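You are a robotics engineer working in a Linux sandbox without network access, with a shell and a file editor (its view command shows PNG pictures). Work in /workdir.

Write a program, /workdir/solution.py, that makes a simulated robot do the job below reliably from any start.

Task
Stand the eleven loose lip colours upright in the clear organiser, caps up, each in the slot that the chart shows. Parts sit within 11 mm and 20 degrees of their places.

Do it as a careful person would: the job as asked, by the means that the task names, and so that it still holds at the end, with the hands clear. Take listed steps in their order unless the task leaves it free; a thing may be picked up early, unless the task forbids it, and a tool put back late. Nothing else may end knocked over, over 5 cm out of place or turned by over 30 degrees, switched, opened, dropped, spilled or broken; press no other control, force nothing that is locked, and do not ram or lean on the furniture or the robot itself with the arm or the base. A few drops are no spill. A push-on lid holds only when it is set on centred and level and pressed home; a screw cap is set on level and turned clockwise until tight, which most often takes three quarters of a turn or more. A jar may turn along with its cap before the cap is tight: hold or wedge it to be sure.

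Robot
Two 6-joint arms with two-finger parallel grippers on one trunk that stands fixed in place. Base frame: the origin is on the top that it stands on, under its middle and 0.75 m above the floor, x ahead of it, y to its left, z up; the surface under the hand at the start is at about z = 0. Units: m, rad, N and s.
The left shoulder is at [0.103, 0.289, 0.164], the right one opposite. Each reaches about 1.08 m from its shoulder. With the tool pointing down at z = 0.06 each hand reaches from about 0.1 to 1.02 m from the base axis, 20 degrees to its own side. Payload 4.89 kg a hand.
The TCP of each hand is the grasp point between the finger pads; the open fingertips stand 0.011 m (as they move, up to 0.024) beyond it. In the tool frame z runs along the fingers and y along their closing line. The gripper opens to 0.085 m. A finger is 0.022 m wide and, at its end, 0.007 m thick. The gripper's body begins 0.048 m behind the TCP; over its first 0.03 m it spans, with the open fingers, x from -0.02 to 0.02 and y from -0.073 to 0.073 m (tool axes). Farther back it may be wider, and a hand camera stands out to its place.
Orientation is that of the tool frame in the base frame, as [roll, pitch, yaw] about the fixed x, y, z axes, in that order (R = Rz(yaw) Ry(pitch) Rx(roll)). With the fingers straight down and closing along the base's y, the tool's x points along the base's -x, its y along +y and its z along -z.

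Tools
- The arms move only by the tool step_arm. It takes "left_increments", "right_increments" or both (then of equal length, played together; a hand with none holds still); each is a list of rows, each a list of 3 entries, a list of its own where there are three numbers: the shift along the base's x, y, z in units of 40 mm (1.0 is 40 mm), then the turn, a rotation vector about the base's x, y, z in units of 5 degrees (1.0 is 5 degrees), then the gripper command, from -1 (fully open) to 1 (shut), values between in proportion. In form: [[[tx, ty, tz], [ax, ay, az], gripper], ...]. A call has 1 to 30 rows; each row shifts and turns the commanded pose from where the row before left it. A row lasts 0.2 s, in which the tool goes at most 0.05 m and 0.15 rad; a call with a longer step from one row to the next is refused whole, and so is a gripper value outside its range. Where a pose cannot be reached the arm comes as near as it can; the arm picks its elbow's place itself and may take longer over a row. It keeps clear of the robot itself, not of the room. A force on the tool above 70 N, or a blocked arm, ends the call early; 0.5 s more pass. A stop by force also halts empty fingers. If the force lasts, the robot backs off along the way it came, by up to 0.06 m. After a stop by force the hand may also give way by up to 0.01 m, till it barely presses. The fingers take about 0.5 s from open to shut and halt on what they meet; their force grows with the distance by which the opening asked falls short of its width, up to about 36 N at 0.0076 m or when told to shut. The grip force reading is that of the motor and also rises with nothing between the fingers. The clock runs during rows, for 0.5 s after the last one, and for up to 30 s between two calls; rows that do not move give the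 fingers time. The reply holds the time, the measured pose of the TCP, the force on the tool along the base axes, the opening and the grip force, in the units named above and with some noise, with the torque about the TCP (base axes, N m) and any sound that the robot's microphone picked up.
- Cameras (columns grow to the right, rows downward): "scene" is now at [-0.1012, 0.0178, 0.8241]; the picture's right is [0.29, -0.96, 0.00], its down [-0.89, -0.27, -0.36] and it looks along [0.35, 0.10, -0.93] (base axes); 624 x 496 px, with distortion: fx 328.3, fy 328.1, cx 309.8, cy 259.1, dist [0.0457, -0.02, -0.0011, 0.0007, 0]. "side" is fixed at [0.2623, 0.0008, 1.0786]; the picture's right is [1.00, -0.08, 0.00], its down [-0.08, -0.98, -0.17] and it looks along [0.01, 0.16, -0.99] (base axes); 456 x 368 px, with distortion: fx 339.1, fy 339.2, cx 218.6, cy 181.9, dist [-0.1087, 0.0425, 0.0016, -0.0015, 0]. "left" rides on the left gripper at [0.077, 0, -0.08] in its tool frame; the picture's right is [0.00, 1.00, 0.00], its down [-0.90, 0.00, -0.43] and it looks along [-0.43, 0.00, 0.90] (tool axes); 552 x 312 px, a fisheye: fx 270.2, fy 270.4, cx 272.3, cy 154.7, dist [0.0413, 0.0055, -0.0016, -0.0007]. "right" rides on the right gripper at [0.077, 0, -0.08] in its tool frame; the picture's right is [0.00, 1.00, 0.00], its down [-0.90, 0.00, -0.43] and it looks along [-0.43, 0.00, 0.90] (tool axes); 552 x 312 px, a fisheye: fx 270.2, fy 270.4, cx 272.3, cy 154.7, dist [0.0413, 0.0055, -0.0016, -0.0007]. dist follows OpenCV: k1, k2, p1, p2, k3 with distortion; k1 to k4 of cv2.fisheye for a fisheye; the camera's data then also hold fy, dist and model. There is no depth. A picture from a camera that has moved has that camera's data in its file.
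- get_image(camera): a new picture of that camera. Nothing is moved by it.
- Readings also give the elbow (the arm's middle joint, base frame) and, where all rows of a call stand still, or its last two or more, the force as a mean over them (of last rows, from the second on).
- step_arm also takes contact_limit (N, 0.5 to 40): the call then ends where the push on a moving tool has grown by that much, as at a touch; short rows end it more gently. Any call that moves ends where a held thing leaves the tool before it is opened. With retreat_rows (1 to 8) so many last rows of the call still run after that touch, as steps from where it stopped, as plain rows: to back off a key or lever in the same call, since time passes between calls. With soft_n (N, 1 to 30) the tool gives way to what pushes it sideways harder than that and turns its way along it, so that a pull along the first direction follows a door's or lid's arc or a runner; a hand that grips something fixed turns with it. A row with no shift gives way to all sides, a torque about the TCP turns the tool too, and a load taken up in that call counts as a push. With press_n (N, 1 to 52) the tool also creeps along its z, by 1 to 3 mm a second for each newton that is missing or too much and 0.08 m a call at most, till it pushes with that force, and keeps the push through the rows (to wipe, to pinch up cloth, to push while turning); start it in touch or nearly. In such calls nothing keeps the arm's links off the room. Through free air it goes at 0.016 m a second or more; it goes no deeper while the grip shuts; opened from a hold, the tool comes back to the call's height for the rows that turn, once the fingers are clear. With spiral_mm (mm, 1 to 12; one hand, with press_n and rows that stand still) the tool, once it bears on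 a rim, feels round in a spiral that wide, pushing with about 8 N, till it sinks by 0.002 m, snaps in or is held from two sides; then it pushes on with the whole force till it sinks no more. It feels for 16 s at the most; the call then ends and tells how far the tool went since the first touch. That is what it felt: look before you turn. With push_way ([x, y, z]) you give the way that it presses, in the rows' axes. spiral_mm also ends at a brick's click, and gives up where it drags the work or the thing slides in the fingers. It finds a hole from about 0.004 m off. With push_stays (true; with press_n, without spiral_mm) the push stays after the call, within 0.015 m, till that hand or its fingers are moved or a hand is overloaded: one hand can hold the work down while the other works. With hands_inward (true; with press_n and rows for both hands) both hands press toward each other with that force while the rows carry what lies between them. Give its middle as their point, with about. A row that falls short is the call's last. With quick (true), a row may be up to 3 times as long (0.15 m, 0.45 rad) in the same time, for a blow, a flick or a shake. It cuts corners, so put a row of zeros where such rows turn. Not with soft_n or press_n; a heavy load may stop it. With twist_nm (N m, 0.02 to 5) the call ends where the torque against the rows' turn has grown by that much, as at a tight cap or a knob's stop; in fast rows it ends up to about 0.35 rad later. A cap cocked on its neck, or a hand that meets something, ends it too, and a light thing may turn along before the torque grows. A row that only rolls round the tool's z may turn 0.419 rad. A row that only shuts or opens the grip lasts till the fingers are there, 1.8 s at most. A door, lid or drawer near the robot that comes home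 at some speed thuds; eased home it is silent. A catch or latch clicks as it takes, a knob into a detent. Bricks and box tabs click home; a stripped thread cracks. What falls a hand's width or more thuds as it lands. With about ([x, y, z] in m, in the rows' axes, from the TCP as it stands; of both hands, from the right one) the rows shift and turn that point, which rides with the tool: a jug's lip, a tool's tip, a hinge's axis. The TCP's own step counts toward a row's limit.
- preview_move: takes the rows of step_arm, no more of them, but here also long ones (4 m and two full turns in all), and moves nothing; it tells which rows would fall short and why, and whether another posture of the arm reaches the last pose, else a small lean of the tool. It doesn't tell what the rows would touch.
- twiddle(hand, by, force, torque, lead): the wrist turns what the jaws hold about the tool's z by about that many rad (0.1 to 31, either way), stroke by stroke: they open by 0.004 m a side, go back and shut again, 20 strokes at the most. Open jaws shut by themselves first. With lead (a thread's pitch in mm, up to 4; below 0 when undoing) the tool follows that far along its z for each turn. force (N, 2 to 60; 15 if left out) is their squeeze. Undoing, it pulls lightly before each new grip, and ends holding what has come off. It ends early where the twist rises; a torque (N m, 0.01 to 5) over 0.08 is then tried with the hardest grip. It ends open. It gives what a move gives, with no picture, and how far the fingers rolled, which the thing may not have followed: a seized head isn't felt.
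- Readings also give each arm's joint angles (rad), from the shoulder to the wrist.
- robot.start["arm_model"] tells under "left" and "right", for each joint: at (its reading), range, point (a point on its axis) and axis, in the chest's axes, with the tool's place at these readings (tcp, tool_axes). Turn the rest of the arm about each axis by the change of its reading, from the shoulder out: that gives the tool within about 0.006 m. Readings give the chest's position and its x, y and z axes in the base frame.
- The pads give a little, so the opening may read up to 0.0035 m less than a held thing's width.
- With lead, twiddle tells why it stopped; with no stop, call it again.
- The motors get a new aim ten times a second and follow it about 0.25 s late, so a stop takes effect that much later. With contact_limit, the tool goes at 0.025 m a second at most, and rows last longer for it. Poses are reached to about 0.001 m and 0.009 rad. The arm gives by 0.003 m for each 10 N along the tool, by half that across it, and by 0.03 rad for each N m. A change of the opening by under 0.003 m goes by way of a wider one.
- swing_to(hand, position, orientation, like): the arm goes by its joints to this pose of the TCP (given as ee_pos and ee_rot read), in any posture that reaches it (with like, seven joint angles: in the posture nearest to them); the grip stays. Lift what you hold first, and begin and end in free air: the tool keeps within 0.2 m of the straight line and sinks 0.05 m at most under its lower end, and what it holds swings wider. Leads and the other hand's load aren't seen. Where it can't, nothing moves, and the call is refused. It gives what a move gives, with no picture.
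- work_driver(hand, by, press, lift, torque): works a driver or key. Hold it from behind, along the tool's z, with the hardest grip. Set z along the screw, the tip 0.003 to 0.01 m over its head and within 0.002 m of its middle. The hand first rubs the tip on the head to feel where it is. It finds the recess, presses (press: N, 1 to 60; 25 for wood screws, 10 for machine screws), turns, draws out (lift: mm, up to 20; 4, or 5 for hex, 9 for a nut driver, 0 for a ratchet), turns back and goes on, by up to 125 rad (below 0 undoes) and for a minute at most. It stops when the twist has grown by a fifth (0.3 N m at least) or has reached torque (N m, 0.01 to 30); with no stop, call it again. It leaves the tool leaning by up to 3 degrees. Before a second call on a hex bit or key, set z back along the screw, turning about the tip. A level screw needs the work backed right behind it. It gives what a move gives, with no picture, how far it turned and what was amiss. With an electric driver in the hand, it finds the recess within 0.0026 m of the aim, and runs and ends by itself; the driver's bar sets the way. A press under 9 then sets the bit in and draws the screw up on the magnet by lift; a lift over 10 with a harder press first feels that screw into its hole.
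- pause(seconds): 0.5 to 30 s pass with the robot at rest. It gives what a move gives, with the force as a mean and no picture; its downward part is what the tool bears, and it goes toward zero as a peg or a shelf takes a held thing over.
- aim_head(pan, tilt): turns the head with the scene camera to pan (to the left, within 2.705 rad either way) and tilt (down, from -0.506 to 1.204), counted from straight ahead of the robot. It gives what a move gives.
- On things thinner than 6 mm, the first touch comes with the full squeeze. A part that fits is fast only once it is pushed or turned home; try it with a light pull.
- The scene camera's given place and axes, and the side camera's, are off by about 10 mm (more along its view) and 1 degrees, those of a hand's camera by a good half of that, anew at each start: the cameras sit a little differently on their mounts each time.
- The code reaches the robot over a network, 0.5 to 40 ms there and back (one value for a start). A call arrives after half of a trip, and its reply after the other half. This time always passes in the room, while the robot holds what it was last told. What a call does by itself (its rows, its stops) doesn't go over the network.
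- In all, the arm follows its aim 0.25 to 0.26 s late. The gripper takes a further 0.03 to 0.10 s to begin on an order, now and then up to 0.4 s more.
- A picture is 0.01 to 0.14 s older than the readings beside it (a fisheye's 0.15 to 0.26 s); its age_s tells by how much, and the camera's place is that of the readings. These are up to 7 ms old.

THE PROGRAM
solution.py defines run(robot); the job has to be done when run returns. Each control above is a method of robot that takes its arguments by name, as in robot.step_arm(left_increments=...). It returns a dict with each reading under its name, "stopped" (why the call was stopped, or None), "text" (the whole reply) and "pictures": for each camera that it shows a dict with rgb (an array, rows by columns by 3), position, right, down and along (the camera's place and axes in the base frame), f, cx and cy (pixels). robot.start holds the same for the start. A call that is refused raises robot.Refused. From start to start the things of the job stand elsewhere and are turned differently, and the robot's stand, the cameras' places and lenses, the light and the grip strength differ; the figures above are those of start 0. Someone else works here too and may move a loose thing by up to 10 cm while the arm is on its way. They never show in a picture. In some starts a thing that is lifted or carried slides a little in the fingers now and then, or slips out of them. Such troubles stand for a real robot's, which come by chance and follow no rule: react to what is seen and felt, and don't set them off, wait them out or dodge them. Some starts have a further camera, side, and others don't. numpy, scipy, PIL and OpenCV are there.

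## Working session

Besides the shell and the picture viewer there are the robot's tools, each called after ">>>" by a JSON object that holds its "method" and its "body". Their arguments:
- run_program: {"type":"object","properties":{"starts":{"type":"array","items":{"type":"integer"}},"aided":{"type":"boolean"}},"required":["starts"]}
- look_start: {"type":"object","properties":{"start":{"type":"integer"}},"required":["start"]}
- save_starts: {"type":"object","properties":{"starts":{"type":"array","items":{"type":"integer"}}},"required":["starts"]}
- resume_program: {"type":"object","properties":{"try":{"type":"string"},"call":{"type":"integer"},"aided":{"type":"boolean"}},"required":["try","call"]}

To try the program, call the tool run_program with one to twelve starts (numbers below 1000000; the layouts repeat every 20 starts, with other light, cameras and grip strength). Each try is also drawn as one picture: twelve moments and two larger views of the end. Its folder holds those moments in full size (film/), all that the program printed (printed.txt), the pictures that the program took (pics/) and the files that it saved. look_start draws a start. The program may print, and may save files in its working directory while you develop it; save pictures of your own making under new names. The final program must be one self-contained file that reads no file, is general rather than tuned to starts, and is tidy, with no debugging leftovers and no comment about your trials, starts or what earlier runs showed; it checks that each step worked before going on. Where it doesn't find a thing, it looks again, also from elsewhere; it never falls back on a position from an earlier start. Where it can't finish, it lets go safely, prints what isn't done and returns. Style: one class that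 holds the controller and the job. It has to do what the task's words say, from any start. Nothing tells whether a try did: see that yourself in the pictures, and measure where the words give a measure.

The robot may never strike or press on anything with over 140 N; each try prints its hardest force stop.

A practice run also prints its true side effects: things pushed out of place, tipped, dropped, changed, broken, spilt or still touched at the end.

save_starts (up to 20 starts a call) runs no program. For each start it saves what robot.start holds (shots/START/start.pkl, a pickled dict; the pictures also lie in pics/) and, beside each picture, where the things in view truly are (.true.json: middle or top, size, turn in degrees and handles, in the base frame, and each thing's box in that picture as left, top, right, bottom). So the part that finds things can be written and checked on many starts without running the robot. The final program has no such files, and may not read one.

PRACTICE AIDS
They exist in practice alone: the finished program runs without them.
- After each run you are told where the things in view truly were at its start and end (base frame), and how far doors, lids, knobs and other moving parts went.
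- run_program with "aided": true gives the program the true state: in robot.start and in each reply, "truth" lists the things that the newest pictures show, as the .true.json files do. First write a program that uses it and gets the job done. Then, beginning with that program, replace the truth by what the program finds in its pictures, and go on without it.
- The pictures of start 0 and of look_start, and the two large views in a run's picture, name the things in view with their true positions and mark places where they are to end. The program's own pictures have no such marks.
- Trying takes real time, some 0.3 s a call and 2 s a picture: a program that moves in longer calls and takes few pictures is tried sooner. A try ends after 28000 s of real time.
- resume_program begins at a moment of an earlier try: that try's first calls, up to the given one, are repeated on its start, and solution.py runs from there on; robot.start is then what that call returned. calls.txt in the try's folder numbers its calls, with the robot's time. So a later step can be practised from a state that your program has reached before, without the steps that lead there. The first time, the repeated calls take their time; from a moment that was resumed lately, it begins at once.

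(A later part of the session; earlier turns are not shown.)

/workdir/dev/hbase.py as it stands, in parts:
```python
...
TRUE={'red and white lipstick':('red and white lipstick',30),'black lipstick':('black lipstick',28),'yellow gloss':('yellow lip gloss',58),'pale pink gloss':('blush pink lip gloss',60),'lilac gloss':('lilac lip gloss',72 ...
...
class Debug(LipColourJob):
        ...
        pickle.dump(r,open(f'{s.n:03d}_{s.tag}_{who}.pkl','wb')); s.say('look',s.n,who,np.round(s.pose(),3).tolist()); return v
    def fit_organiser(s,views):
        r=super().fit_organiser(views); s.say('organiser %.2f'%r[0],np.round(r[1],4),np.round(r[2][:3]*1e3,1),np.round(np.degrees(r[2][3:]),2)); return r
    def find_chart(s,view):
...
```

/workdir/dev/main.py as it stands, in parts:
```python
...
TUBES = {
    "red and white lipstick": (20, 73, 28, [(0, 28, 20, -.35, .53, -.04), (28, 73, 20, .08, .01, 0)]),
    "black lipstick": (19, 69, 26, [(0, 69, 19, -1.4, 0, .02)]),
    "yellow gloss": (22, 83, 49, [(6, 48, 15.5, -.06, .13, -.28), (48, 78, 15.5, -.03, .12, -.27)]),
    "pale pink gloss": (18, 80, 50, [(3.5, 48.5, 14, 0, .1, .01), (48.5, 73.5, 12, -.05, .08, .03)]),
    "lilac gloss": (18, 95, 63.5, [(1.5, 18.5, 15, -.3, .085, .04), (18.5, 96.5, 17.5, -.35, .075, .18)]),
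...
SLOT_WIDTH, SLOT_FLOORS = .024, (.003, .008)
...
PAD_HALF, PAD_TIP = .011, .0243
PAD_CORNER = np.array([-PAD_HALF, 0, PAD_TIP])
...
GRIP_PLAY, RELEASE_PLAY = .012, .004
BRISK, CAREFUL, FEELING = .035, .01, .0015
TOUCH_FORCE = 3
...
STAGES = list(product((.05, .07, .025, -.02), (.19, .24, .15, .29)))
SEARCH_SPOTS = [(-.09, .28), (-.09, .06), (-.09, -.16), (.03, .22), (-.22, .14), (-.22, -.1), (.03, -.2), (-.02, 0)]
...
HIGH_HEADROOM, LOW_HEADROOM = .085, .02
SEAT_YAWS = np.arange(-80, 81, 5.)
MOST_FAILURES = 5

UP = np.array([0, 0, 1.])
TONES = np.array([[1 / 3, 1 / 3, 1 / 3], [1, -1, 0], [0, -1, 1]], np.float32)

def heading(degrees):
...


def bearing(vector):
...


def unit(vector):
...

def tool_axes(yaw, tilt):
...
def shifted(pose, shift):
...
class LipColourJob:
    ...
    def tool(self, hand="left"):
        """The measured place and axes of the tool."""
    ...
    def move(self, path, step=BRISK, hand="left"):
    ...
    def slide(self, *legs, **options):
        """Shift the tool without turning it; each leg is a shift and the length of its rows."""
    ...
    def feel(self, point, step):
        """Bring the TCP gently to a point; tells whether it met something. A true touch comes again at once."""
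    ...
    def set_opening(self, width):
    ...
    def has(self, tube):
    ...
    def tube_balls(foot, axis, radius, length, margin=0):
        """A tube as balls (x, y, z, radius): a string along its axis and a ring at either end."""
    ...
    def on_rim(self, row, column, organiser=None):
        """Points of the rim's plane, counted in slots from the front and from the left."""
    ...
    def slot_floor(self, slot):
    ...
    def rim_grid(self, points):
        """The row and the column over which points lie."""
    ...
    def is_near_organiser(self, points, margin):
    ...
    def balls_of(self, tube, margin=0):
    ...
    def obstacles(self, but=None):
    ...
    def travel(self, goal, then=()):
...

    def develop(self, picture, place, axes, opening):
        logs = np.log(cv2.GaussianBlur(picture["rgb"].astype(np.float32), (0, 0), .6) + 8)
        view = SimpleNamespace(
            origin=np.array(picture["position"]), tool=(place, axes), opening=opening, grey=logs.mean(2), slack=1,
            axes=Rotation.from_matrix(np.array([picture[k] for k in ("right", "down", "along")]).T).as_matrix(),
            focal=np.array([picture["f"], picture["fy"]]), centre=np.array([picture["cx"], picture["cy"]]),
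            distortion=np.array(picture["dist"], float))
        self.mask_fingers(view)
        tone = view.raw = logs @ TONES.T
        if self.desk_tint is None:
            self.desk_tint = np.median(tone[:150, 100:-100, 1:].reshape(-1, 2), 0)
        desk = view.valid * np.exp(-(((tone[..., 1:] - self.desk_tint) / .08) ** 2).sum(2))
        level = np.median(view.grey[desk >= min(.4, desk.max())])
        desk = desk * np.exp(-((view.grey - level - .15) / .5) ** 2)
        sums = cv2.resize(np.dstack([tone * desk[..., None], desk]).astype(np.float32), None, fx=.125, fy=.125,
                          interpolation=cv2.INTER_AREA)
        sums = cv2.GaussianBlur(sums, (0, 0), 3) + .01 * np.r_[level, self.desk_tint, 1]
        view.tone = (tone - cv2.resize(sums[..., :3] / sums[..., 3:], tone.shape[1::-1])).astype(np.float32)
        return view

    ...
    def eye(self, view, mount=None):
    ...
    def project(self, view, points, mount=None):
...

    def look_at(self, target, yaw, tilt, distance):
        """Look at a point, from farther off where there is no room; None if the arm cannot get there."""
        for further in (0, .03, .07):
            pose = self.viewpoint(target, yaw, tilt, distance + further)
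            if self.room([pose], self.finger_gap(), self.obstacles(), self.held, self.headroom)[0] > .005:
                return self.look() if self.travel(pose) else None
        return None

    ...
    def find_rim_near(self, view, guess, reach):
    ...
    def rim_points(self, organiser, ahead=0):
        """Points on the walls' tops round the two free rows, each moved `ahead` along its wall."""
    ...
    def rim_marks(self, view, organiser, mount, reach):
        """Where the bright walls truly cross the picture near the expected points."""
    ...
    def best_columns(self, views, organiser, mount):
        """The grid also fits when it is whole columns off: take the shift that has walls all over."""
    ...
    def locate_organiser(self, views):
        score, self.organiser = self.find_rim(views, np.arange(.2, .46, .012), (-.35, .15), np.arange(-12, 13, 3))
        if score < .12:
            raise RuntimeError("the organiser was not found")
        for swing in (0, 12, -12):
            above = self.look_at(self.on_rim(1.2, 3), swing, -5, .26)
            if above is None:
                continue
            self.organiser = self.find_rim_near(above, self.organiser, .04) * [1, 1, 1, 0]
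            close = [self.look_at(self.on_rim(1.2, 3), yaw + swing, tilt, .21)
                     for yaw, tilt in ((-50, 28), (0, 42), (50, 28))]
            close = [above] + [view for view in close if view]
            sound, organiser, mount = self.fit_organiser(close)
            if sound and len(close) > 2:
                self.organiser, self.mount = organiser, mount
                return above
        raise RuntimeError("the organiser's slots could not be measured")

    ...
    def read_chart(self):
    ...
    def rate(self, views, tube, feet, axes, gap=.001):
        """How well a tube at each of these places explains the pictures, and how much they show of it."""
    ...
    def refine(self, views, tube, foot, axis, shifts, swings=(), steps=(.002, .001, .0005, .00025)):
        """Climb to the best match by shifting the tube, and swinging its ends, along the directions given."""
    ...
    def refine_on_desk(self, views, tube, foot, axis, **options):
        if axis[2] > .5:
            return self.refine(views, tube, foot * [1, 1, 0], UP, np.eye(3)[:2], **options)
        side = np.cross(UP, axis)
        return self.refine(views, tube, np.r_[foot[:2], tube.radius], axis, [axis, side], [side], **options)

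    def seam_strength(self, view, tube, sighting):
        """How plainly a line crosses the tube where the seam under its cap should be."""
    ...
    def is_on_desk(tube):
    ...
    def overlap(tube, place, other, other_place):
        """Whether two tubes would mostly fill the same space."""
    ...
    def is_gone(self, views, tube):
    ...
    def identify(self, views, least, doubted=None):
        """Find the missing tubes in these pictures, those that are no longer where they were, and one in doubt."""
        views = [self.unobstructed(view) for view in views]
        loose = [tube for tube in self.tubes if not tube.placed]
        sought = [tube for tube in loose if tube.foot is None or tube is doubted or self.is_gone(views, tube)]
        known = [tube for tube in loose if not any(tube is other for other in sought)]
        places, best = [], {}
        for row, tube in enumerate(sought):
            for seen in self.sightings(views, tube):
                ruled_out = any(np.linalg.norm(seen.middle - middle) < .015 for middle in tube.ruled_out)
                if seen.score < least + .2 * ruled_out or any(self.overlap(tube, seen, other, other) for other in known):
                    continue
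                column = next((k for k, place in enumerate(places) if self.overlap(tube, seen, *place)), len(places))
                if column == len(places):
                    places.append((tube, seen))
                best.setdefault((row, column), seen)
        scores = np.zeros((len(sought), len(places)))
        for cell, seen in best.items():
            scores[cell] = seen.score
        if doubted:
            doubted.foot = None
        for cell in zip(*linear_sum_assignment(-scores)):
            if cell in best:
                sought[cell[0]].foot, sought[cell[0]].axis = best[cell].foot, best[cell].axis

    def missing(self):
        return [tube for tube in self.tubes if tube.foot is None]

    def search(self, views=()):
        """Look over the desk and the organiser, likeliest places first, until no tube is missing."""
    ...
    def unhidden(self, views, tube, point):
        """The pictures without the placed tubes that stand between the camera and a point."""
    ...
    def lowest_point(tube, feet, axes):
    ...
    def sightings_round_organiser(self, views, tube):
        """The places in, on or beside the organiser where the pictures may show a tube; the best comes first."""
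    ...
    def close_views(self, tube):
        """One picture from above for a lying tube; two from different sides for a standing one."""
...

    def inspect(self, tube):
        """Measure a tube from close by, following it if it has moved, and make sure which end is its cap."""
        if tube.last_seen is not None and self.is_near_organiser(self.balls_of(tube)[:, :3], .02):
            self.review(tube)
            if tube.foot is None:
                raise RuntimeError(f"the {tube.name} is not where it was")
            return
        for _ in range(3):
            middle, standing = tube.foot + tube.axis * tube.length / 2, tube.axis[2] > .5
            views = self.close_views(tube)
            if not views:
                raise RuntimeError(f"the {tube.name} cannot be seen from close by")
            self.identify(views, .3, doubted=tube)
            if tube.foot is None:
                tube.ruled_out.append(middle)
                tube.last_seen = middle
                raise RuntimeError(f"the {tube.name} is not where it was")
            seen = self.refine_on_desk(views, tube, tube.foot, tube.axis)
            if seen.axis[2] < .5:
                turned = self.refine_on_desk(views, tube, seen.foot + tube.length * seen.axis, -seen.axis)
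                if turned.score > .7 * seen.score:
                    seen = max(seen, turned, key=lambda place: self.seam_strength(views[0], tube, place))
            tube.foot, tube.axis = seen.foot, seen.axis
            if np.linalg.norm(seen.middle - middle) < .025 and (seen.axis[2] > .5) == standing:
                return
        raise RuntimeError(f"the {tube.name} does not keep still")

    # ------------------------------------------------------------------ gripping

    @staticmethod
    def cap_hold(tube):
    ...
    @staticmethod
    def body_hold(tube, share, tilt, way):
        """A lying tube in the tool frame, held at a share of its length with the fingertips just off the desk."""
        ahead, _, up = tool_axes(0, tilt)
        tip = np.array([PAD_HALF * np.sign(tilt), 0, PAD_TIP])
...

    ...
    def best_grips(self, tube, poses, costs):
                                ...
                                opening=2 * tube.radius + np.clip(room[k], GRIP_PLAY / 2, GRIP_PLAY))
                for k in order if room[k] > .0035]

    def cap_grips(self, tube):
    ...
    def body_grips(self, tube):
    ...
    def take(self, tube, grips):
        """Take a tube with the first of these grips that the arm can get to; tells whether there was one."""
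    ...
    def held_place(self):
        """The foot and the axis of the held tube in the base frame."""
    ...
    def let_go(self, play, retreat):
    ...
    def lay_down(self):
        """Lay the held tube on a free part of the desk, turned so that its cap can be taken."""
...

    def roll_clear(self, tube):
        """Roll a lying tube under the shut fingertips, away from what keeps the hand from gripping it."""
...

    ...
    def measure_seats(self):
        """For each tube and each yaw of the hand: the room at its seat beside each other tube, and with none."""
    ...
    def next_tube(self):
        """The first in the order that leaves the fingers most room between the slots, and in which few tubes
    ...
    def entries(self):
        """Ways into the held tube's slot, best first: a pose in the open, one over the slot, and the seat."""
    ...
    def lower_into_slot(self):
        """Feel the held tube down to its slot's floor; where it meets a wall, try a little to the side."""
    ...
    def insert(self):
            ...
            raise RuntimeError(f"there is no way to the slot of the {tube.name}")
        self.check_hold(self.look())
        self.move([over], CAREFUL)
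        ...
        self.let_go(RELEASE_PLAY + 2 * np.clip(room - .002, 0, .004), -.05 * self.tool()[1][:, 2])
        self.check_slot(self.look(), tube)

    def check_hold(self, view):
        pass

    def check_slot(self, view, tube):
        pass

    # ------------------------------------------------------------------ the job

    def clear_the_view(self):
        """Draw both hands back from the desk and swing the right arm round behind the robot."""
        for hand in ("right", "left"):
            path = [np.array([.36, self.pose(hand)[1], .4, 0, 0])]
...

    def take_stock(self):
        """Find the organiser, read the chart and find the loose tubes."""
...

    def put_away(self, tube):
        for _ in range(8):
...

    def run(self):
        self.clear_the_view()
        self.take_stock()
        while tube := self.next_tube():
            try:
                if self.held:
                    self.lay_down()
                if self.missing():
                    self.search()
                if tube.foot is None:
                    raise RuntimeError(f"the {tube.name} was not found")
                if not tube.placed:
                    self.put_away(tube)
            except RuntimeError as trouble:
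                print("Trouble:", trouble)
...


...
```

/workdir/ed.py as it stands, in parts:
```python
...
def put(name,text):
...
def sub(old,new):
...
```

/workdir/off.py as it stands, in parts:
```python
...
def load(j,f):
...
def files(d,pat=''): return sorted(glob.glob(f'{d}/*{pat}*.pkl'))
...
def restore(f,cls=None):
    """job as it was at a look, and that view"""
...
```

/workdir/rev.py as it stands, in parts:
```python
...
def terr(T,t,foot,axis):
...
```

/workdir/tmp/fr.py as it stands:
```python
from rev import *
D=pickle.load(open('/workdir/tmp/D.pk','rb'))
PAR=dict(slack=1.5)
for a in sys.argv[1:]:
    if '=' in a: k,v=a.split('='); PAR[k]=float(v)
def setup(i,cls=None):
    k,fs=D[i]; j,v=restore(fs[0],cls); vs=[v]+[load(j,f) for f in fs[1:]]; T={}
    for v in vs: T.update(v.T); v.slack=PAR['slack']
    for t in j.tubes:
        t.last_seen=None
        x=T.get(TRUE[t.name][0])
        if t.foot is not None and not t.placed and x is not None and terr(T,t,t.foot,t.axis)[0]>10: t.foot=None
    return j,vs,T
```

```bash
cd /workdir && export OMP_NUM_THREADS=1 OPENBLAS_NUM_THREADS=1; timeout 570 python tmp/a7.py slack=1.6
```

```text
true [(0.0, 42, 'coral'), (0.29, 18, 'mauve'), (0.3, 31, 'rose '), (0.31, 32, 'rose '), (0.32, 10, 'coral'), (0.33, 42, 'yello'), (0.35, 4, 'coral'), (0.38, 48, 'pale '), (0.38, 34, 'lilac'), (0.39, 36, 'red a')] median 0.46
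far [(0.35, 48, 'pale '), (0.31, 18, 'mauve'), (0.31, 38, 'pale '), (0.29, 46, 'red a'), (0.29, 19, 'red a'), (0.29, 63, 'red a'), (0.28, 4, 'coral'), (0.28, 26, 'red a')]
err [[ 1.6  2.7  4. ]
 [ 1.6  4.  10.3]] dt 9.92453043968951
18 mauve 0.29 0.31 (array([ 57., -54.,  56.]), array([0.7, 0.2, 0.7]))
31 rose  0.30 0.36 (array([44., -6., 17.]), array([-0.1, -0.1,  1. ]))
32 rose  0.31 0.37 (array([43., -5., 17.]), array([-0.1, -0.2,  1. ]))
36 red a 0.39 0.36 (array([-32., -68.,   8.]), array([-1.,  0.,  0.]))
42 coral 0.00 0.24 (array([ 47., -19.,  19.]), array([-0.5,  0.2,  0.8]))
48 pale  0.38 0.35 (array([ 51., -20.,  30.]), array([-0.3,  0. ,  1. ]))
```

```bash
cd /workdir && cat > tmp/d1.py <<'E'
from off import *
for d in sorted(glob.glob('/workdir/runs/02[012]_*')):
    pos={}; touched=set(); out=[]
    for f in files(d):
        r=pickle.load(open(f,'rb')); tag=f.split('/')[-1].split('_')[1]
        for t in r.get('truth',[]):
            n=t['name']; c=np.array(t.get('centre',t.get('top',[0,0,0])))
            if 'wand' in n or ' cap' in n: continue
            short=next((k.split()[0] for k,v in TRUE.items() if v[0]==n),None)
            if n in pos and np.linalg.norm(c-pos[n])>(.012 if short else .002) and short not in touched: out.append((f.split('/')[-1][:14],n[:12],round(np.linalg.norm(c-pos[n])*1e3)))
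            pos[n]=c
        if 'close_views' in f: touched.add(tag)
    print(d[14:],out[:6])
E
python tmp/d1.py | cut -c1-260
```

```text
020_start1 []
020_start12 [('035_rose_close', 'square dusty', 6)]
020_start16 []
021_start0 []
021_start11 []
021_start2 []
021_start3 []
021_start4 []
021_start5 []
021_start6 []
021_start7 []
021_start8 []
021_start9 []
022_start0 [('053_yellow_clo', 'spare cherry', 13), ('080_pale_close', 'spare cherry', 13), ('104_pale_close', 'spare cherry', 14)]
022_start10 [('024_red_close_', 'slim nude li', 15), ('025_red_close_', 'slim nude li', 13), ('026_red_close_', 'slim nude li', 14), ('027_red_close_', 'red and whit', 17), ('032_red_close_', 'blush pink l', 19), ('032_red_close_', 'red and whit', 213)]
022_start12 [('025_red_insert', 'pink pearl l', 2)]
022_start13 []
022_start14 [('107_lilac_clos', 'square dusty', 2)]
022_start15 [('030_red_insert', 'pink pearl l', 2), ('032_rose_close', 'square dusty', 2), ('053_black_inse', 'square dusty', 8), ('085_grey_close', 'beige square', 3)]
022_start17 [('098_pale_close', 'slim nude li', 14)]
022_start18 [('068_yellow_clo', 'grey lip glo', 14)]
```

```bash
cd /workdir && cat > tmp/e.py <<'E'
from ed import *
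put('fit_organiser','''
    def fit_rim(self, views, first):
        """Fit the organiser's pose to the walls seen; the first time also its columns and the camera's mount.
        Gives the share of the marks that agree, the pose and the mount."""
        marks = [self.rim_marks(view, self.find_rim_near(view, self.organiser, .016), self.mount, 4) for view in views]

        def errors(x):
            points = self.rim_points(np.r_[x[:3], 0])
            return np.concatenate([((self.project(view, points, x[3:]) - pixels) * normal).sum(1)[found]
                                   for view, (pixels, normal, found) in zip(views, marks)]
                                  + [(x[3:] - self.mount) / (.02 if first else 1e-6)])

        x = np.r_[self.organiser[:3], self.mount]
        for loss, reach in (("soft_l1", 4), ("soft_l1", 3), ("cauchy", 2), ("cauchy", 2), ("cauchy", 2)):
            x = least_squares(errors, x, loss=loss, f_scale=.4, x_scale=[1, 1, 500, 1, 1, 1, 5, 5, 5]).x
            if first:
                x[:3] = self.best_columns(views, np.r_[x[:3], 0], x[3:])[1][:3]
            marks = [self.rim_marks(view, np.r_[x[:3], 0], x[3:], reach) for view in views]
        agreeing = (np.abs(errors(x)[:-6]) < .8).sum() / sum(len(found) for _, _, found in marks)
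        return agreeing, np.r_[x[:3], 0], x[3:]

    def follow_organiser(self, views):
        """Take note where the organiser has plainly been shifted a little, and tell whether it has."""
        fitted = self.fit_rim(views, first=False)[1]
        shift = np.linalg.norm(self.rim_points(fitted) - self.rim_points(self.organiser), axis=1).max()
        before, after = [np.mean([self.rim_marks(view, organiser, self.mount, 1)[2] for view in views])
                         for organiser in (self.organiser, fitted)]
        if not (.0015 < shift < .016 and after > 1.3 * before + .08):
            return False
        self.organiser = fitted
        for tube in self.tubes:
            if tube.placed:
                tube.foot = self.slot_floor(tube.slot)
        return True
''')
sub('''            sound, organiser, mount = self.fit_organiser(close)
            if sound and len(close) > 2:
''','''            agreeing, organiser, mount = self.fit_rim(close, first=True)
            if len(close) > 2 and agreeing > .6 and self.best_columns(close, organiser, mount)[0] > .91:
''')
E
python tmp/e.py && sed -i 's/def fit_organiser(s,views):/def fit_rim(s,views,first):/; s/r=super().fit_organiser(views); s.say(/r=super().fit_rim(views,first); first and s.say(/' dev/hbase.py && cat > tmp/d2.py <<'E'
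from off import *
from multiprocessing import Pool
def one(f):
    j,v=restore(f); rng=np.random.default_rng(len(f)+int(f.split('/')[-1][:3])); O=j.organiser.copy(); t0=time.time()
    if not j.held: return None
    base=np.mean(j.rim_marks(v,O,j.mount,1)[2])
    a=j.follow_organiser([v]); e0=np.abs(j.organiser-O)[:2].max()*1e3; dt=time.time()-t0
    d=np.r_[heading(rng.uniform(0,360))[:2]*rng.uniform(.003,.01),rng.normal(0,1),0]; j.organiser=O+d
    b=j.follow_organiser([v]); e=np.linalg.norm(j.on_rim(*np.add(j.held.tube.slot,.5))-j.on_rim(*np.add(j.held.tube.slot,.5),O))*1e3
    return base,a,e0,b,e,dt,sum(t.placed for t in j.tubes),np.linalg.norm(d[:2])*1e3
if __name__=='__main__':
    F=[f for d in sorted(glob.glob('/workdir/runs/021_*')) for f in files(d,'_insert')]
    with Pool(2) as p: R=np.array([r for r in p.map(one,F) if r])
    print(len(R),'base',np.percentile(R[:,0],[0,10,50,90]).round(2),'false moves',R[:,1].sum(),R[R[:,1]>0,2].round(1),'followed',R[:,3].mean().round(2),'err',np.percentile(R[R[:,3]>0,4],[50,90,100]).round(1),'dt',R[:,5].mean())
    print([ (int(n),R[R[:,6]==n,3].mean().round(1)) for n in range(11)])
E
export OMP_NUM_THREADS=1 OPENBLAS_NUM_THREADS=1; timeout 570 python tmp/d2.py | sed 's/np.float64//g'
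```

```text
108 base [0.   0.19 0.52 0.8 ] false moves 6.0 [1.2 1.3 1.5 2.  1.2 1.2] followed 0.87 err [0.6 1.3 2. ] dt 0.3982170268341347
[(0, (1.0)), (1, (1.0)), (2, (0.5)), (3, (0.9)), (4, (1.0)), (5, (0.9)), (6, (1.0)), (7, (1.0)), (8, (0.3)), (9, (1.0)), (10, (1.0))]
```

```bash
cd /workdir && sed -i 's/if not (.0015 < shift < .016/if not (.003 < shift < .016/' dev/main.py && cat > tmp/d3.py <<'E'
from off import *
from multiprocessing import Pool
def measure(j,v,foot,axis):
    t=j.held.tube; sl=np.arange(-.014,.0141,.001)
    s,w=j.rate([v],t,foot-sl[:,None]*axis,np.tile(axis,(len(sl),1)),.001)
    near=np.abs(sl)<.0035
    return sl[s.argmax()]*1e3,s.max(),s[near].max(),w[14]
def one(f):
    j,v=restore(f); v.slack=1.6
    if not j.held:
        t=j.by[f.split('/')[-1].split('_')[1]]; x=v.T.get(TRUE[t.name][0])
        if x is None or x['tilt']>3: return None
        fl=j.slot_floor(t.slot); u=j.refine(j.unhidden([v],t,fl),t,fl,UP,np.eye(3)[:2],steps=(.002,.001))
        return ('slot',t.name,u.score,u.shown)
    foot,axis=j.held_place()
    return ('hold',j.held.tube.name,*measure(j,v,foot,axis),*measure(j,v,foot+.008*axis,axis))
if __name__=='__main__':
    F=[f for d in sorted(glob.glob('/workdir/runs/02[12]_*')) for f in files(d,'_insert')]
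    with Pool(2) as p: R=[r for r in p.map(one,F) if r]
    for n in TUBES:
        H=np.array([r[2:] for r in R if r[:2]==('hold',n)]); S=np.array([r[2:] for r in R if r[:2]==('slot',n)])
        print(n[:6],len(H),'off',np.percentile(H[:,0],[0,10,50,90,100]).round(),'near',np.percentile(H[:,2],[0,10,50]).round(2),'ratio max %.2f'%(H[:,1]/H[:,2]).max(),'| slid8 ratio',np.percentile(H[:,5]/H[:,6],[10,50,90]).round(2),'| slot',np.percentile(S[:,0],[0,10,50]).round(2),np.percentile(S[:,1],[0,50]).round(1))
E
export OMP_NUM_THREADS=1 OPENBLAS_NUM_THREADS=1; timeout 570 python tmp/d3.py | sed 's/np.float64//g'
```

```text
red an 18 off [-1. -1. -1.  0. 10.] near [0.08 0.32 0.48] ratio max 1.05 | slid8 ratio [1.45 1.65 1.84] | slot [0.43 0.48 0.6 ] [0.7 0.8]
black  19 off [-0. -0. -0.  1.  9.] near [0.41 0.69 0.79] ratio max 1.69 | slid8 ratio [1.42 1.57 1.61] | slot [0.59 0.6  0.64] [0.5 0.7]
yellow 21 off [-2. -1. -0. -0. -0.] near [0.36 0.37 0.49] ratio max 1.00 | slid8 ratio [1.44 1.67 1.89] | slot [0.37 0.58 0.66] [1.  1.1]
pale p 21 off [-2. -2. -0.  1.  1.] near [0.23 0.24 0.34] ratio max 1.00 | slid8 ratio [1.28 1.48 1.67] | slot [0.   0.4  0.48] [0.  0.9]
lilac  17 off [-0. -0.  1.  2.  2.] near [0.29 0.31 0.4 ] ratio max 1.00 | slid8 ratio [1.17 1.26 1.31] | slot [0.29 0.32 0.39] [0.3 0.7]
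grey g 19 off [-1. -1. -0.  1.  1.] near [0.49 0.54 0.61] ratio max 1.00 | slid8 ratio [1.97 2.26 2.51] | slot [0.16 0.21 0.25] [0.1 0.3]
rose g 19 off [-1. -1. -0. -0. -0.] near [0.48 0.5  0.54] ratio max 1.00 | slid8 ratio [1.31 1.37 1.43] | slot [0.   0.43 0.51] [0.  0.8]
mauve  20 off [-2. -1. -1.  1.  2.] near [0.27 0.47 0.57] ratio max 1.00 | slid8 ratio [1.65 1.7  1.82] | slot [0.   0.   0.57] [0.  0.9]
coral  18 off [-2. -2. -1. -0. -0.] near [0.4  0.48 0.55] ratio max 1.00 | slid8 ratio [1.36 1.56 1.76] | slot [0.18 0.18 0.21] [0.2 0.3]
nude g 16 off [-1. -1. -0.  1.  1.] near [0.44 0.49 0.58] ratio max 1.00 | slid8 ratio [1.3  1.48 1.53] | slot [0.31 0.35 0.42] [0.3 0.3]
cherry 18 off [-2. -1. -1. -0.  1.] near [0.58 0.67 0.72] ratio max 1.00 | slid8 ratio [1.71 1.84 1.92] | slot [0.51 0.62 0.66] [1.  1.1]
```

```bash
cd /workdir && cat > tmp/e.py <<'E'
from ed import *
put('check_hold','''
    def follow_hold(self, view):
        """Take note where the held tube has slid or swung between the pads, and tell whether it has."""
        held, (place, axes) = self.held, self.tool()
        slides, swings = np.array(list(product(np.arange(-.008, .0141, .001), np.radians(np.arange(-24, 25, 2))))).T
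        turns = Rotation.from_rotvec(np.outer(swings, [0, 1, 0]))
        directions = turns.apply(held.axis)
        feet = PAD_CORNER + turns.apply(held.foot - PAD_CORNER) - slides[:, None] * directions
        scores = self.rate([view], held.tube, place + feet @ axes.T, directions @ axes.T)[0] * (1 - swings ** 2)
        unmoved = scores[(np.abs(slides) < .0025) & (np.abs(swings) < .04)].max()
        if scores.max() < max(1.15 * unmoved, .22):
            return False
        held.foot, held.axis = feet[scores.argmax()], directions[scores.argmax()]
        return True
''')
E
python tmp/e.py && cat > tmp/d4.py <<'E'
from off import *
from multiprocessing import Pool
def one(f):
    j,v=restore(f); v.slack=1.6
    if not j.held: return None
    h=j.held; F,A=h.foot.copy(),h.axis.copy(); f0,a0=j.held_place(); out=[]
    for sl,sw in ((0,0),(.006,0),(0,8),(0,-8),(.004,14),(.004,-14)):
        R=Rotation.from_euler('y',sw,degrees=True); h.axis=R.apply(A); h.foot=PAD_CORNER+R.apply(F-PAD_CORNER)+sl*h.axis
        r=j.follow_hold(v); f1,a1=j.held_place(); out.append((r,np.linalg.norm((f1-f0)[:2])*1e3,(f1-f0)[2]*1e3))
    return f[-45:],out
if __name__=='__main__':
    F=[f for d in sorted(glob.glob('/workdir/runs/02[12]_*')) for f in files(d,'_insert')]
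    with Pool(2) as p: R=[r for r in p.map(one,F) if r]
    A=np.array([r[1] for r in R],float)
    for k in range(6): print(k,'found %.2f'%A[:,k,0].mean(),'side',np.percentile(A[:,k,1],[50,90,100]).round(1),'z',np.percentile(A[:,k,2],[5,50,95]).round(1))
    print([(r[0],np.round(r[1][0],1)) for r in R if r[1][0][0]])
E
export OMP_NUM_THREADS=1 OPENBLAS_NUM_THREADS=1; timeout 570 python tmp/d4.py | sed 's/np.float64//g'
```

```text
0 found 0.01 side [ 0.   0.  21.5] z [-0.  0.  0.]
1 found 0.97 side [ 0.   9.  17.8] z [-2.2  1.   3.3]
2 found 0.55 side [ 8.4 12.4 20.1] z [-1.   1.5  3.3]
3 found 0.74 side [ 2.8 12.4 27.6] z [-7.7  0.   2.2]
4 found 0.83 side [ 3.  20.  30.9] z [-1.   1.2  8.2]
5 found 0.97 side [ 0.  14.3 25.8] z [-7.7  0.   3. ]
[('workdir/runs/022_start13/033_black_insert.pkl', array([ 1. ,  2.5, -8.7])), ('orkdir/runs/022_start13/068_yellow_insert.pkl', array([  1. ,  21.5, -12. ]))]
```

```bash
cd /workdir && cat > tmp/e.py <<'E'
from ed import *
put('follow_hold','''
    def check_hold(self, view):
        """A tube that has slid in the fingers has to be taken anew, unless it has given trouble before."""
        tube, (foot, axis) = self.held.tube, self.held_place()
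        slides = np.arange(-14, 15)[:, None] * .001
        scores = self.rate([view], tube, foot - slides * axis, 0 * slides + axis)[0]
        if scores.max() > 1.12 * scores[np.abs(slides[:, 0]) < .0035].max():
            self.held.foot = self.held.foot - slides[scores.argmax()] * self.held.axis
            if tube.failures < 2:
                raise RuntimeError(f"the {tube.name} has slid in the fingers")
''')
put('check_slot','''
    def check_slot(self, view, tube):
        """Look more closely at a tube that is not seen standing where it was let go."""
        seen = self.refine_upright(self.unhidden([view], tube, tube.foot), tube)
        if seen.shown > .25 and seen.score < .15:
            self.review()
''')
put('insert','''
    def go_to_slot(self):
        """Bring the held tube to its slot and look at both; gives the pose over the slot and the room there."""
        for _ in range(3):
            for gate, over, seat, room in self.entries():
                if self.travel(gate, then=[over, seat]):
                    break
            else:
                break
            view = self.look(slack=CLUTTER_SLACK)
            self.check_hold(view)
            if not self.follow_organiser([view]):
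                return over, room
        raise RuntimeError(f"there is no way to the slot of the {self.held.tube.name}")

    def insert(self):
        tube = self.held.tube
        over, room = self.go_to_slot()
        self.move([over], CAREFUL)
        self.lower_into_slot()
        tube.foot, tube.axis, tube.placed = self.slot_floor(tube.slot), UP, True
        self.let_go(RELEASE_PLAY + 2 * np.clip(room - .002, 0, .004), -.05 * self.tool()[1][:, 2])
        self.check_slot(self.look(slack=CLUTTER_SLACK), tube)
''')
put('look','''
    def look(self, slack=1):
        """Let the arm settle and take a picture with the left hand's camera."""
        self.readings.update(self.robot.pause(seconds=.5))
        picture = self.robot.get_image(camera="left")["pictures"]["left"]
        return self.develop(picture, *self.tool(), self.readings["left_grip_width"], slack)
''')
sub("def develop(self, picture, place, axes, opening):","def develop(self, picture, place, axes, opening, slack=1):")
sub("grey=logs.mean(2), slack=1,","grey=logs.mean(2), slack=slack,")
sub("def look_at(self, target, yaw, tilt, distance):","def look_at(self, target, yaw, tilt, distance, slack=1):")
sub("return self.look() if self.travel(pose) else None","return self.look(slack) if self.travel(pose) else None")
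sub('''MOST_FAILURES = 5
''','''# The yaws, tilts and distances from which the organiser is looked over, and how much more than on the
# open desk tones may stray there.
REVIEW_ANGLES = [(0, -5, .26), (-50, 28, .21), (-25, 15, .21), (0, 42, .21), (25, 15, .21), (50, 28, .21)]
CLUTTER_SLACK = 1.6
MOST_FAILURES = 5
''')
sub('''UP = np.array([0, 0, 1.])
''','''UP, LEVEL = np.array([0, 0, 1.]), np.eye(3)[:2]
''')
sub("return self.refine(views, tube, foot * [1, 1, 0], UP, np.eye(3)[:2], **options)","return self.refine(views, tube, foot * [1, 1, 0], UP, LEVEL, **options)")
put('review','''
    def refine_upright(self, views, tube):
        return self.refine(views, tube, self.slot_floor(tube.slot), UP, LEVEL, steps=(.002, .001))

    def check_standing(self, views, tube):
        """A tube no longer counts as placed where the pictures plainly show it leaning, or its slot empty."""
        floor = self.slot_floor(tube.slot)
        views = self.unhidden(views, tube, floor)
        upright = self.refine_upright(views, tube)
        axes = np.vstack([unit(UP + slope * heading(np.arange(0, 360, 20))) for slope in (.25, .4, .58)])
        feet = floor + .012 * (UP - axes)
        best = self.rate(views, tube, feet, axes, .002)[0].argmax()
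        leaning = self.refine(views, tube, feet[best], axes[best], LEVEL, LEVEL, steps=(.002, .001))
        if leaning.score > max(.36, 1.3 * upright.score) and leaning.shown > .7 and leaning.axis[2] < UPRIGHT:
            tube.foot, tube.axis, tube.placed, tube.last_seen = leaning.foot, leaning.axis, False, floor
        elif upright.score < .15 and upright.shown > 1.5:
            tube.foot, tube.placed, tube.last_seen = None, False, floor

    def settle(self, views, tube, seen):
        """Take a sighting as a tube's place, resting on the desk or a slot's floor if it is close to that.
        Its upper end is taken for the cap."""
        cap_up = seen.axis[2] > 0
        foot, axis = (seen.foot, seen.axis) if cap_up else (seen.foot + tube.length * seen.axis, -seen.axis)
        row, column = np.floor(self.rim_grid(foot + .012 * axis)).astype(int)
        inside = 0 <= row < 2 and 0 <= column < 6
        over_floor = self.lowest_point(tube, foot, axis) - (SLOT_FLOORS[row] if inside else 0)
        if over_floor < .005:
            foot = foot - over_floor * UP
            if not inside and not .1 < axis[2] < .98:
                place = (foot, axis) if axis[2] > .5 else (seen.foot, unit(seen.axis * [1, 1, 0]))
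                seen = self.refine_on_desk(self.unhidden(views, tube, seen.middle), tube, *place)
                foot, axis = seen.foot, seen.axis
        tube.placed = bool(cap_up and (row, column) == tube.slot and over_floor < .008 and axis[2] > UPRIGHT)
        tube.foot, tube.axis = (self.slot_floor(tube.slot), UP) if tube.placed else (foot, axis)
        tube.last_seen = None if tube.placed else seen.middle

    def review(self, doubted=None, least=.36):
        """Look the organiser over from all sides: whether it has shifted, whether its tubes still stand, and
        where in it or round it the missing ones, the stranded ones and one in doubt are."""
        views = [self.look_at(self.on_rim(1.2, 3), *angle, CLUTTER_SLACK) for angle in REVIEW_ANGLES]
        views = [view for view in views if view]
        if len(views) < 3:
            raise RuntimeError("the organiser cannot be looked over")
        self.follow_organiser(views)
        for tube in self.tubes:
            if tube.placed:
                self.check_standing(views, tube)
        for tube in self.tubes:
            if tube.foot is None or tube is doubted or not (tube.placed or self.is_on_desk(tube)):
                found = [seen for seen in self.sightings_round_organiser(views, tube)
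                         if seen.score > (least if tube.foot is None else .25) + .1 * self.is_ruled_out(tube, seen)]
                if found:
                    self.settle(views, tube, max(found, key=lambda seen: seen.score * (1 + .15 * seen.axis[2])))
                else:
                    tube.foot = None
''')
sub('''MOST_FAILURES = 5
''','''UPRIGHT = np.cos(np.radians(17))
MOST_FAILURES = 5
''')
put('is_gone','''
    def follow(self, views, tube):
        """Take note where a tube on the desk has plainly shifted a little; tells whether it is still about."""
        score, shown = self.rate(views, tube, tube.foot[None], tube.axis[None])
        if shown[0] < .4 or not self.is_on_desk(tube):
            return True
        seen = self.refine_on_desk(views, tube, tube.foot, tube.axis, steps=(.002, .001))
        if seen.score > max(.35, 1.5 * score[0]):
            tube.foot, tube.axis = seen.foot, seen.axis
        return seen.score > .25

    @staticmethod
    def is_ruled_out(tube, seen):
        return any(np.linalg.norm(seen.middle - middle) < .015 for middle in tube.ruled_out)
''')
sub("tube is doubted or self.is_gone(views, tube)]","tube is doubted or not self.follow(views, tube)]")
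sub('''                ruled_out = any(np.linalg.norm(seen.middle - middle) < .015 for middle in tube.ruled_out)
                if seen.score < least + .2 * ruled_out or any(self.overlap(tube, seen, other, other) for other in known):
''','''                if (seen.score < least + .2 * self.is_ruled_out(tube, seen)
                        or any(self.overlap(tube, seen, other, other) for other in known)):
''')
E
python tmp/e.py && grep -n "def search" -A24 dev/main.py
```

```text
865:    def search(self, views=()):
866-        """Look over the desk and the organiser, likeliest places first, until no tube is missing."""
867-        views, self.headroom = list(views), HIGH_HEADROOM
868-        spots = sorted((np.r_[self.organiser[:2] + spot, 0] for spot in SEARCH_SPOTS),
869-                       key=lambda spot: np.linalg.norm(spot - self.tool()[0]))
870-        spots = [tube.last_seen * [1, 1, 0] for tube in self.missing() if tube.last_seen is not None] + spots
871-        try:
872-            for spot in spots:
873-                if self.missing() and self.is_near_organiser([spot], .04):
874-                    self.review()
875-                if not self.missing():
876-                    return
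877-                view = self.look_at(spot, 0, -15, .27) or self.look_at(spot, 0, -35, .3)
878-                if view:
879-                    views.append(view)
880-                    self.identify(views, .3)
881-            self.identify(views, .22)
882-            for tube in self.missing():
883-                tube.ruled_out = []
884-        finally:
885-            self.headroom = LOW_HEADROOM
886-
887-    # ------------------------------------------------------------------ looking over the organiser
888-
889-    def unhidden(self, views, tube, point):
```

```bash
cd /workdir && cat > tmp/e.py <<'E'
from ed import *
sub('''                found = [seen for seen in self.sightings_round_organiser(views, tube)
                         if seen.score > (least if tube.foot is None else .25) + .1 * self.is_ruled_out(tube, seen)]
''','''                needed = least if tube.foot is None else min(.22 + .05 * tube.failures, least)
                found = [seen for seen in self.sightings_round_organiser(views, tube) if seen.score > needed]
''')
put('is_ruled_out','')
sub('''                if (seen.score < least + .2 * self.is_ruled_out(tube, seen)
                        or any(self.overlap(tube, seen, other, other) for other in known)):
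''','''                ruled_out = any(np.linalg.norm(seen.middle - middle) < .015 for middle in tube.ruled_out)
                if seen.score < least + .2 * ruled_out or any(self.overlap(tube, seen, other, other) for other in known):
''')
put('missing','''
    def missing(self):
        return [tube for tube in self.tubes if tube.foot is None and tube.failures < MOST_FAILURES]
''')
put('search','''
    def search(self, views=()):
        """Look over the desk and the organiser, likeliest places first, until no tube is missing."""
        views, reviewed = list(views), False
        spots = sorted((np.r_[self.organiser[:2] + spot, 0] for spot in SEARCH_SPOTS),
                       key=lambda spot: np.linalg.norm(spot - self.tool()[0]))
        spots = [tube.last_seen * [1, 1, 0] for tube in self.missing() if tube.last_seen is not None] + spots
        if self.is_near_organiser([self.tool()[0]], .08) and self.tool()[0][2] < .17:
            self.slide(((.17 - self.tool()[0][2]) * UP, CAREFUL))
        self.headroom = HIGH_HEADROOM
        try:
            for spot in spots:
                if self.missing() and not reviewed and self.is_near_organiser([spot], .04):
                    reviewed = True
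                    self.review()
                view = self.missing() and (self.look_at(spot, 0, -15, .27) or self.look_at(spot, 0, -35, .3))
                if view:
                    views.append(view)
                    self.identify(views, .3)
            if self.missing():
                self.review(least=.28)
            if self.missing():
                self.identify(views, .22)
            for tube in self.missing():
                tube.ruled_out = []
        finally:
            self.headroom = LOW_HEADROOM
''')
put('inspect','''
    def inspect(self, tube):
        """Measure a tube from close by, following it if it has moved. Tells whether it is sure which end is
        the cap, as it is not for one that has fallen in or by the organiser."""
        beside = self.is_near_organiser(self.balls_of(tube)[:, :3], .08 if tube.axis[2] > .5 else .02)
        if beside and tube.last_seen is not None:
            self.review(tube)
            if tube.foot is None:
                raise RuntimeError(f"the {tube.name} is not where it was")
            return False
        for _ in range(3):
            middle, standing = tube.foot + tube.axis * tube.length / 2, tube.axis[2] > .5
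            views = self.close_views(tube)
            if not views:
                raise RuntimeError(f"the {tube.name} cannot be seen from close by")
            self.identify(views, .3, doubted=tube)
            if tube.foot is None:
                tube.ruled_out.append(middle)
                tube.last_seen = middle
                raise RuntimeError(f"the {tube.name} is not where it was")
            seen = self.refine_on_desk(views, tube, tube.foot, tube.axis)
            if seen.axis[2] < .5:
                turned = self.refine_on_desk(views, tube, seen.foot + tube.length * seen.axis, -seen.axis)
                if turned.score > .7 * seen.score:
                    seen = max(seen, turned, key=lambda place: self.seam_strength(views[0], tube, place))
            tube.foot, tube.axis = seen.foot, seen.axis
            if np.linalg.norm(seen.middle - middle) < .025 and (seen.axis[2] > .5) == standing:
                return True
        raise RuntimeError(f"the {tube.name} does not keep still")
''')
put('body_hold','''
    def body_hold(self, tube, share, tilt, way):
        """A lying tube in the tool frame, held at a share of its length with the fingertips just off the desk,
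        or just past its axis where it lies on something else."""
        ahead, _, up = tool_axes(0, tilt)
        depth = tube.radius - .0014 if self.is_on_desk(tube) else .0045
        foot = [PAD_HALF * np.sign(tilt), 0, PAD_TIP] + depth * up - share * tube.length * way * ahead
        return SimpleNamespace(tube=tube, foot=foot, axis=way * ahead)
''')
sub("for k in order if room[k] > .0035]","for k in order if room[k] > (.0035 if self.is_on_desk(tube) else .0015)]")
put('roll_clear','''
    def gap(self, tube, balls, shift=0):
        """How far a tube, shifted, is from the nearest of some balls."""
        own = self.balls_of(tube)
        return (cdist(own[:, :3] + shift, balls[:, :3]) - own[:, 3:] - balls[:, 3]).min()

    def roll_clear(self, tube):
        """Roll a lying tube by its body under the shut fingertips, away from what is next to it."""
        balls, side = self.obstacles(but=tube), np.cross(UP, tube.axis)
        way = max((side, -side), key=lambda way: self.gap(tube, balls, .016 * way))
        self.set_opening(0)
        for stroke, tilt, share in product((.016, .011, .007, .004), (0, 12, 22), (.55, .75, .35, .15)):
            for yaw, lean in ((bearing(-way), tilt), (bearing(way), -tilt)):
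                yaw = (yaw + 220) % 360 - 220
                down = tool_axes(yaw, lean)[:, 2]
                along = unit(way - down * (way @ down))
                touch = tube.foot + share * (tube.seam - .007) * tube.axis - tube.radius * down
                start = np.r_[touch + (PAD_HALF - .002 - stroke) * along - PAD_TIP * down, yaw, lean]
                path = [shifted(start, shift) for shift in (-.02 * down, 0, stroke * (way + along))]
                if self.room(path, 0, balls).min() > .0015 and self.travel(path[0], then=path[1:]):
                    if self.feel(start[:3] + .006 * down, FEELING):
                        self.slide((stroke * (way + along), .002), press_n=TOUCH_FORCE + 1)
                        tube.foot = tube.foot + stroke * way
                    self.slide((-.025 * down, .005))
                    return
        raise RuntimeError(f"the fingers have no room at the {tube.name}")

    def make_room(self, tube):
        """Lay a loose neighbour aside, or else roll the tube away from its neighbours."""
        for other in self.tubes:
            loose = other is not tube and other.foot is not None and not other.placed
            if loose and self.gap(tube, self.balls_of(other)) < .012 and self.body_grips(other) + self.cap_grips(other):
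                self.inspect(other)
                if not other.placed and self.take(other, self.body_grips(other) + self.cap_grips(other)):
                    return self.lay_down()
        if abs(tube.axis[2]) > 1e-6:
            raise RuntimeError(f"the fingers have no room at the {tube.name}")
        self.roll_clear(tube)
''')
put('take_stock','''
    def take_stock(self, back):
        """Find the organiser, read the chart and find the loose tubes, from nearer or farther back."""
        views, self.organiser, self.headroom = [], None, HIGH_HEADROOM
        for y in (.17, -.03, -.23):
            self.move([np.array([.28 + back, y, .23 + 2 * back, 0, -12])])
            views.append(self.look())
        views.append(self.locate_organiser(views))
        self.read_chart()
        views += filter(None, [self.look_at(np.r_[self.organiser[:2] + SEARCH_SPOTS[3], 0], 0, -5, .3)])
        self.identify(views, .25)
        self.measure_seats()
        self.search(views)
''')
put('put_away','''
    def is_slot_blocked(self, tube):
        shaft = self.tube_balls(self.slot_floor(tube.slot), UP, tube.radius - .001, .15)
        return any(self.gap(other, shaft) < 0 for other in self.tubes
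                   if other is not tube and other.foot is not None and not other.placed)

    def put_away(self, tube):
        """Take a tube by its cap and stand it in its slot, after whatever it needs to lie ready for that."""
        for _ in range(8):
            if self.missing():
                self.search()
            if tube.foot is None:
                raise RuntimeError(f"the {tube.name} was not found")
            self.opening["left"] = 2 * tube.radius + GRIP_PLAY
            ready = not tube.placed and self.inspect(tube)
            if tube.placed:
                return
            if ready and self.is_slot_blocked(tube):
                raise RuntimeError(f"the slot of the {tube.name} is blocked")
            if ready and self.take(tube, self.cap_grips(tube)):
                return self.insert()
            if self.take(tube, self.body_grips(tube) if ready or tube.axis[2] < .5 else self.cap_grips(tube)):
                self.lay_down()
            else:
                self.make_room(tube)
        raise RuntimeError(f"the {tube.name} cannot be got ready")

    def attempt(self, step, *arguments):
        """Try a step, and tell whether it worked."""
        try:
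            step(*arguments)
        except (RuntimeError, self.robot.Refused) as trouble:
            print("Trouble:", trouble)
            return False
        return True

    def set_down_anywhere(self):
        """Lower the held tube until it meets the desk left of the organiser, and let go."""
        self.slide((max(.2 - self.tool()[0][2], 0) * UP, CAREFUL))
        self.slide((np.r_[self.organiser[:2] + STAGES[-1], self.tool()[0][2]] - self.tool()[0], BRISK))
        self.feel(self.tool()[0] * [1, 1, 0], .005)
        tube = self.held.tube
        tube.foot, tube.last_seen = None, self.held_place()[0]
        self.let_go(GRIP_PLAY, .04 * UP)

    def free_the_hand(self):
        for step in (self.lay_down, self.lay_down, self.set_down_anywhere):
            if self.held:
                self.attempt(step)

    def withdraw(self):
        if self.organiser is None or not self.travel(np.r_[self.organiser[:2] + [-.05, .1], .3, 0, 0]):
            self.slide((max(.25 - self.tool()[0][2], 0) * UP, CAREFUL))
''')
put('run','''
    def run(self):
        self.attempt(self.clear_the_view)
        if any(self.attempt(self.take_stock, back) for back in (0, .03, .06)):
            for _ in range(3):
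                while tube := self.next_tube():
                    tube.failures += not self.attempt(self.put_away, tube)
                    self.free_the_hand()
                if self.attempt(self.review) and not self.next_tube():
                    break
        self.attempt(self.withdraw)
        left_over = [tube.name for tube in self.tubes if not tube.placed]
        print("Not standing in their slots: " + ", ".join(left_over) if left_over else "All eleven stand in their slots.")
''')
E
python tmp/e.py && tail -20 dev/main.py
```

```text
    def withdraw(self):
        if self.organiser is None or not self.travel(np.r_[self.organiser[:2] + [-.05, .1], .3, 0, 0]):
            self.slide((max(.25 - self.tool()[0][2], 0) * UP, CAREFUL))

    def run(self):
        self.attempt(self.clear_the_view)
        if any(self.attempt(self.take_stock, back) for back in (0, .03, .06)):
            for _ in range(3):
                while tube := self.next_tube():
                    tube.failures += not self.attempt(self.put_away, tube)
                    self.free_the_hand()
                if self.attempt(self.review) and not self.next_tube():
                    break
        self.attempt(self.withdraw)
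        left_over = [tube.name for tube in self.tubes if not tube.placed]
        print("Not standing in their slots: " + ", ".join(left_over) if left_over else "All eleven stand in their slots.")


def run(robot):
    LipColourJob(robot).run()
```

```bash
cd /workdir && cat > tmp/e.py <<'E'
from ed import *
sub('''        for _ in range(8):
            if self.missing():
                self.search()
            if tube.foot is None:
''','''        if tube.foot is None:
            self.search()
        for _ in range(8):
            if tube.foot is None:
''')
sub('''                    reviewed = True
                    self.review()
''','''                    reviewed = self.attempt(self.review)
''')
sub('''                self.review(least=.28)
''','''                self.attempt(self.review, None, .28)
''')
sub("except (RuntimeError, self.robot.Refused) as trouble:","except (RuntimeError, ValueError, self.robot.Refused) as trouble:")
E
python tmp/e.py && cat > tmp/f1.py <<'E'
import sys; sys.path.insert(0,'tmp')
from fr import *
from multiprocessing import Pool
PAR['slack']=1.6
def one(i):
    j,vs,T=setup(i); it=iter(vs+[None]*3); j.look_at=lambda *a: next(it)
    for t in j.tubes:
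        if t.foot is not None and not t.placed and not j.is_on_desk(t): t.foot=None
    before={t.name:(t.placed,t.foot is None) for t in j.tubes}; O=j.organiser.copy()
    j.review(); out=[]
    for t in j.tubes:
        x=T.get(TRUE[t.name][0]); P,M=before[t.name]
        if not M and P==t.placed and not(P and x and x['tilt']>15): continue
        if x is None:
            if t.foot is not None: out.append(t.name[:5]+' GHOST')
            continue
        c=np.array(x['centre']); good=np.linalg.norm((c-j.slot_floor(t.slot))[:2])<.011 and x['tilt']<20 and c[2]<.056
        near=j.is_near_organiser([c],.05)
        if t.foot is None: out.append('%s %s'%(t.name[:5],'MISSED t%d'%x['tilt'] if near else 'far')); continue
        e=min(terr(T,t,t.foot,t.axis)[0],terr(T,t,t.foot+t.axis*t.length,-t.axis)[0])
        if t.placed and good: continue
        if not t.placed and not good and e<3: continue
        out.append('%s %s t%d e%.1f%s'%(t.name[:5],'PLACED' if t.placed else 'unplaced' if good else '',x['tilt'],e,' desk'*bool(j.is_on_desk(t))))
    if np.abs(O-j.organiser).max()>0: out.append('ORG %s'%np.round(j.organiser-O,4))
    return i,out
if __name__=='__main__':
    with Pool(2) as p:
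        for r in p.imap(one,range(len(D))):
            if r[1]: print(*r,flush=True)
E
export OMP_NUM_THREADS=1 OPENBLAS_NUM_THREADS=1; timeout 3000 python tmp/f1.py > tmp/f1.txt 2>&1; cat tmp/f1.txt
```

```text
Still running in the background as job /tmp/bash_jobs.1000/ab5d67165fe6 (pid 6706).
```

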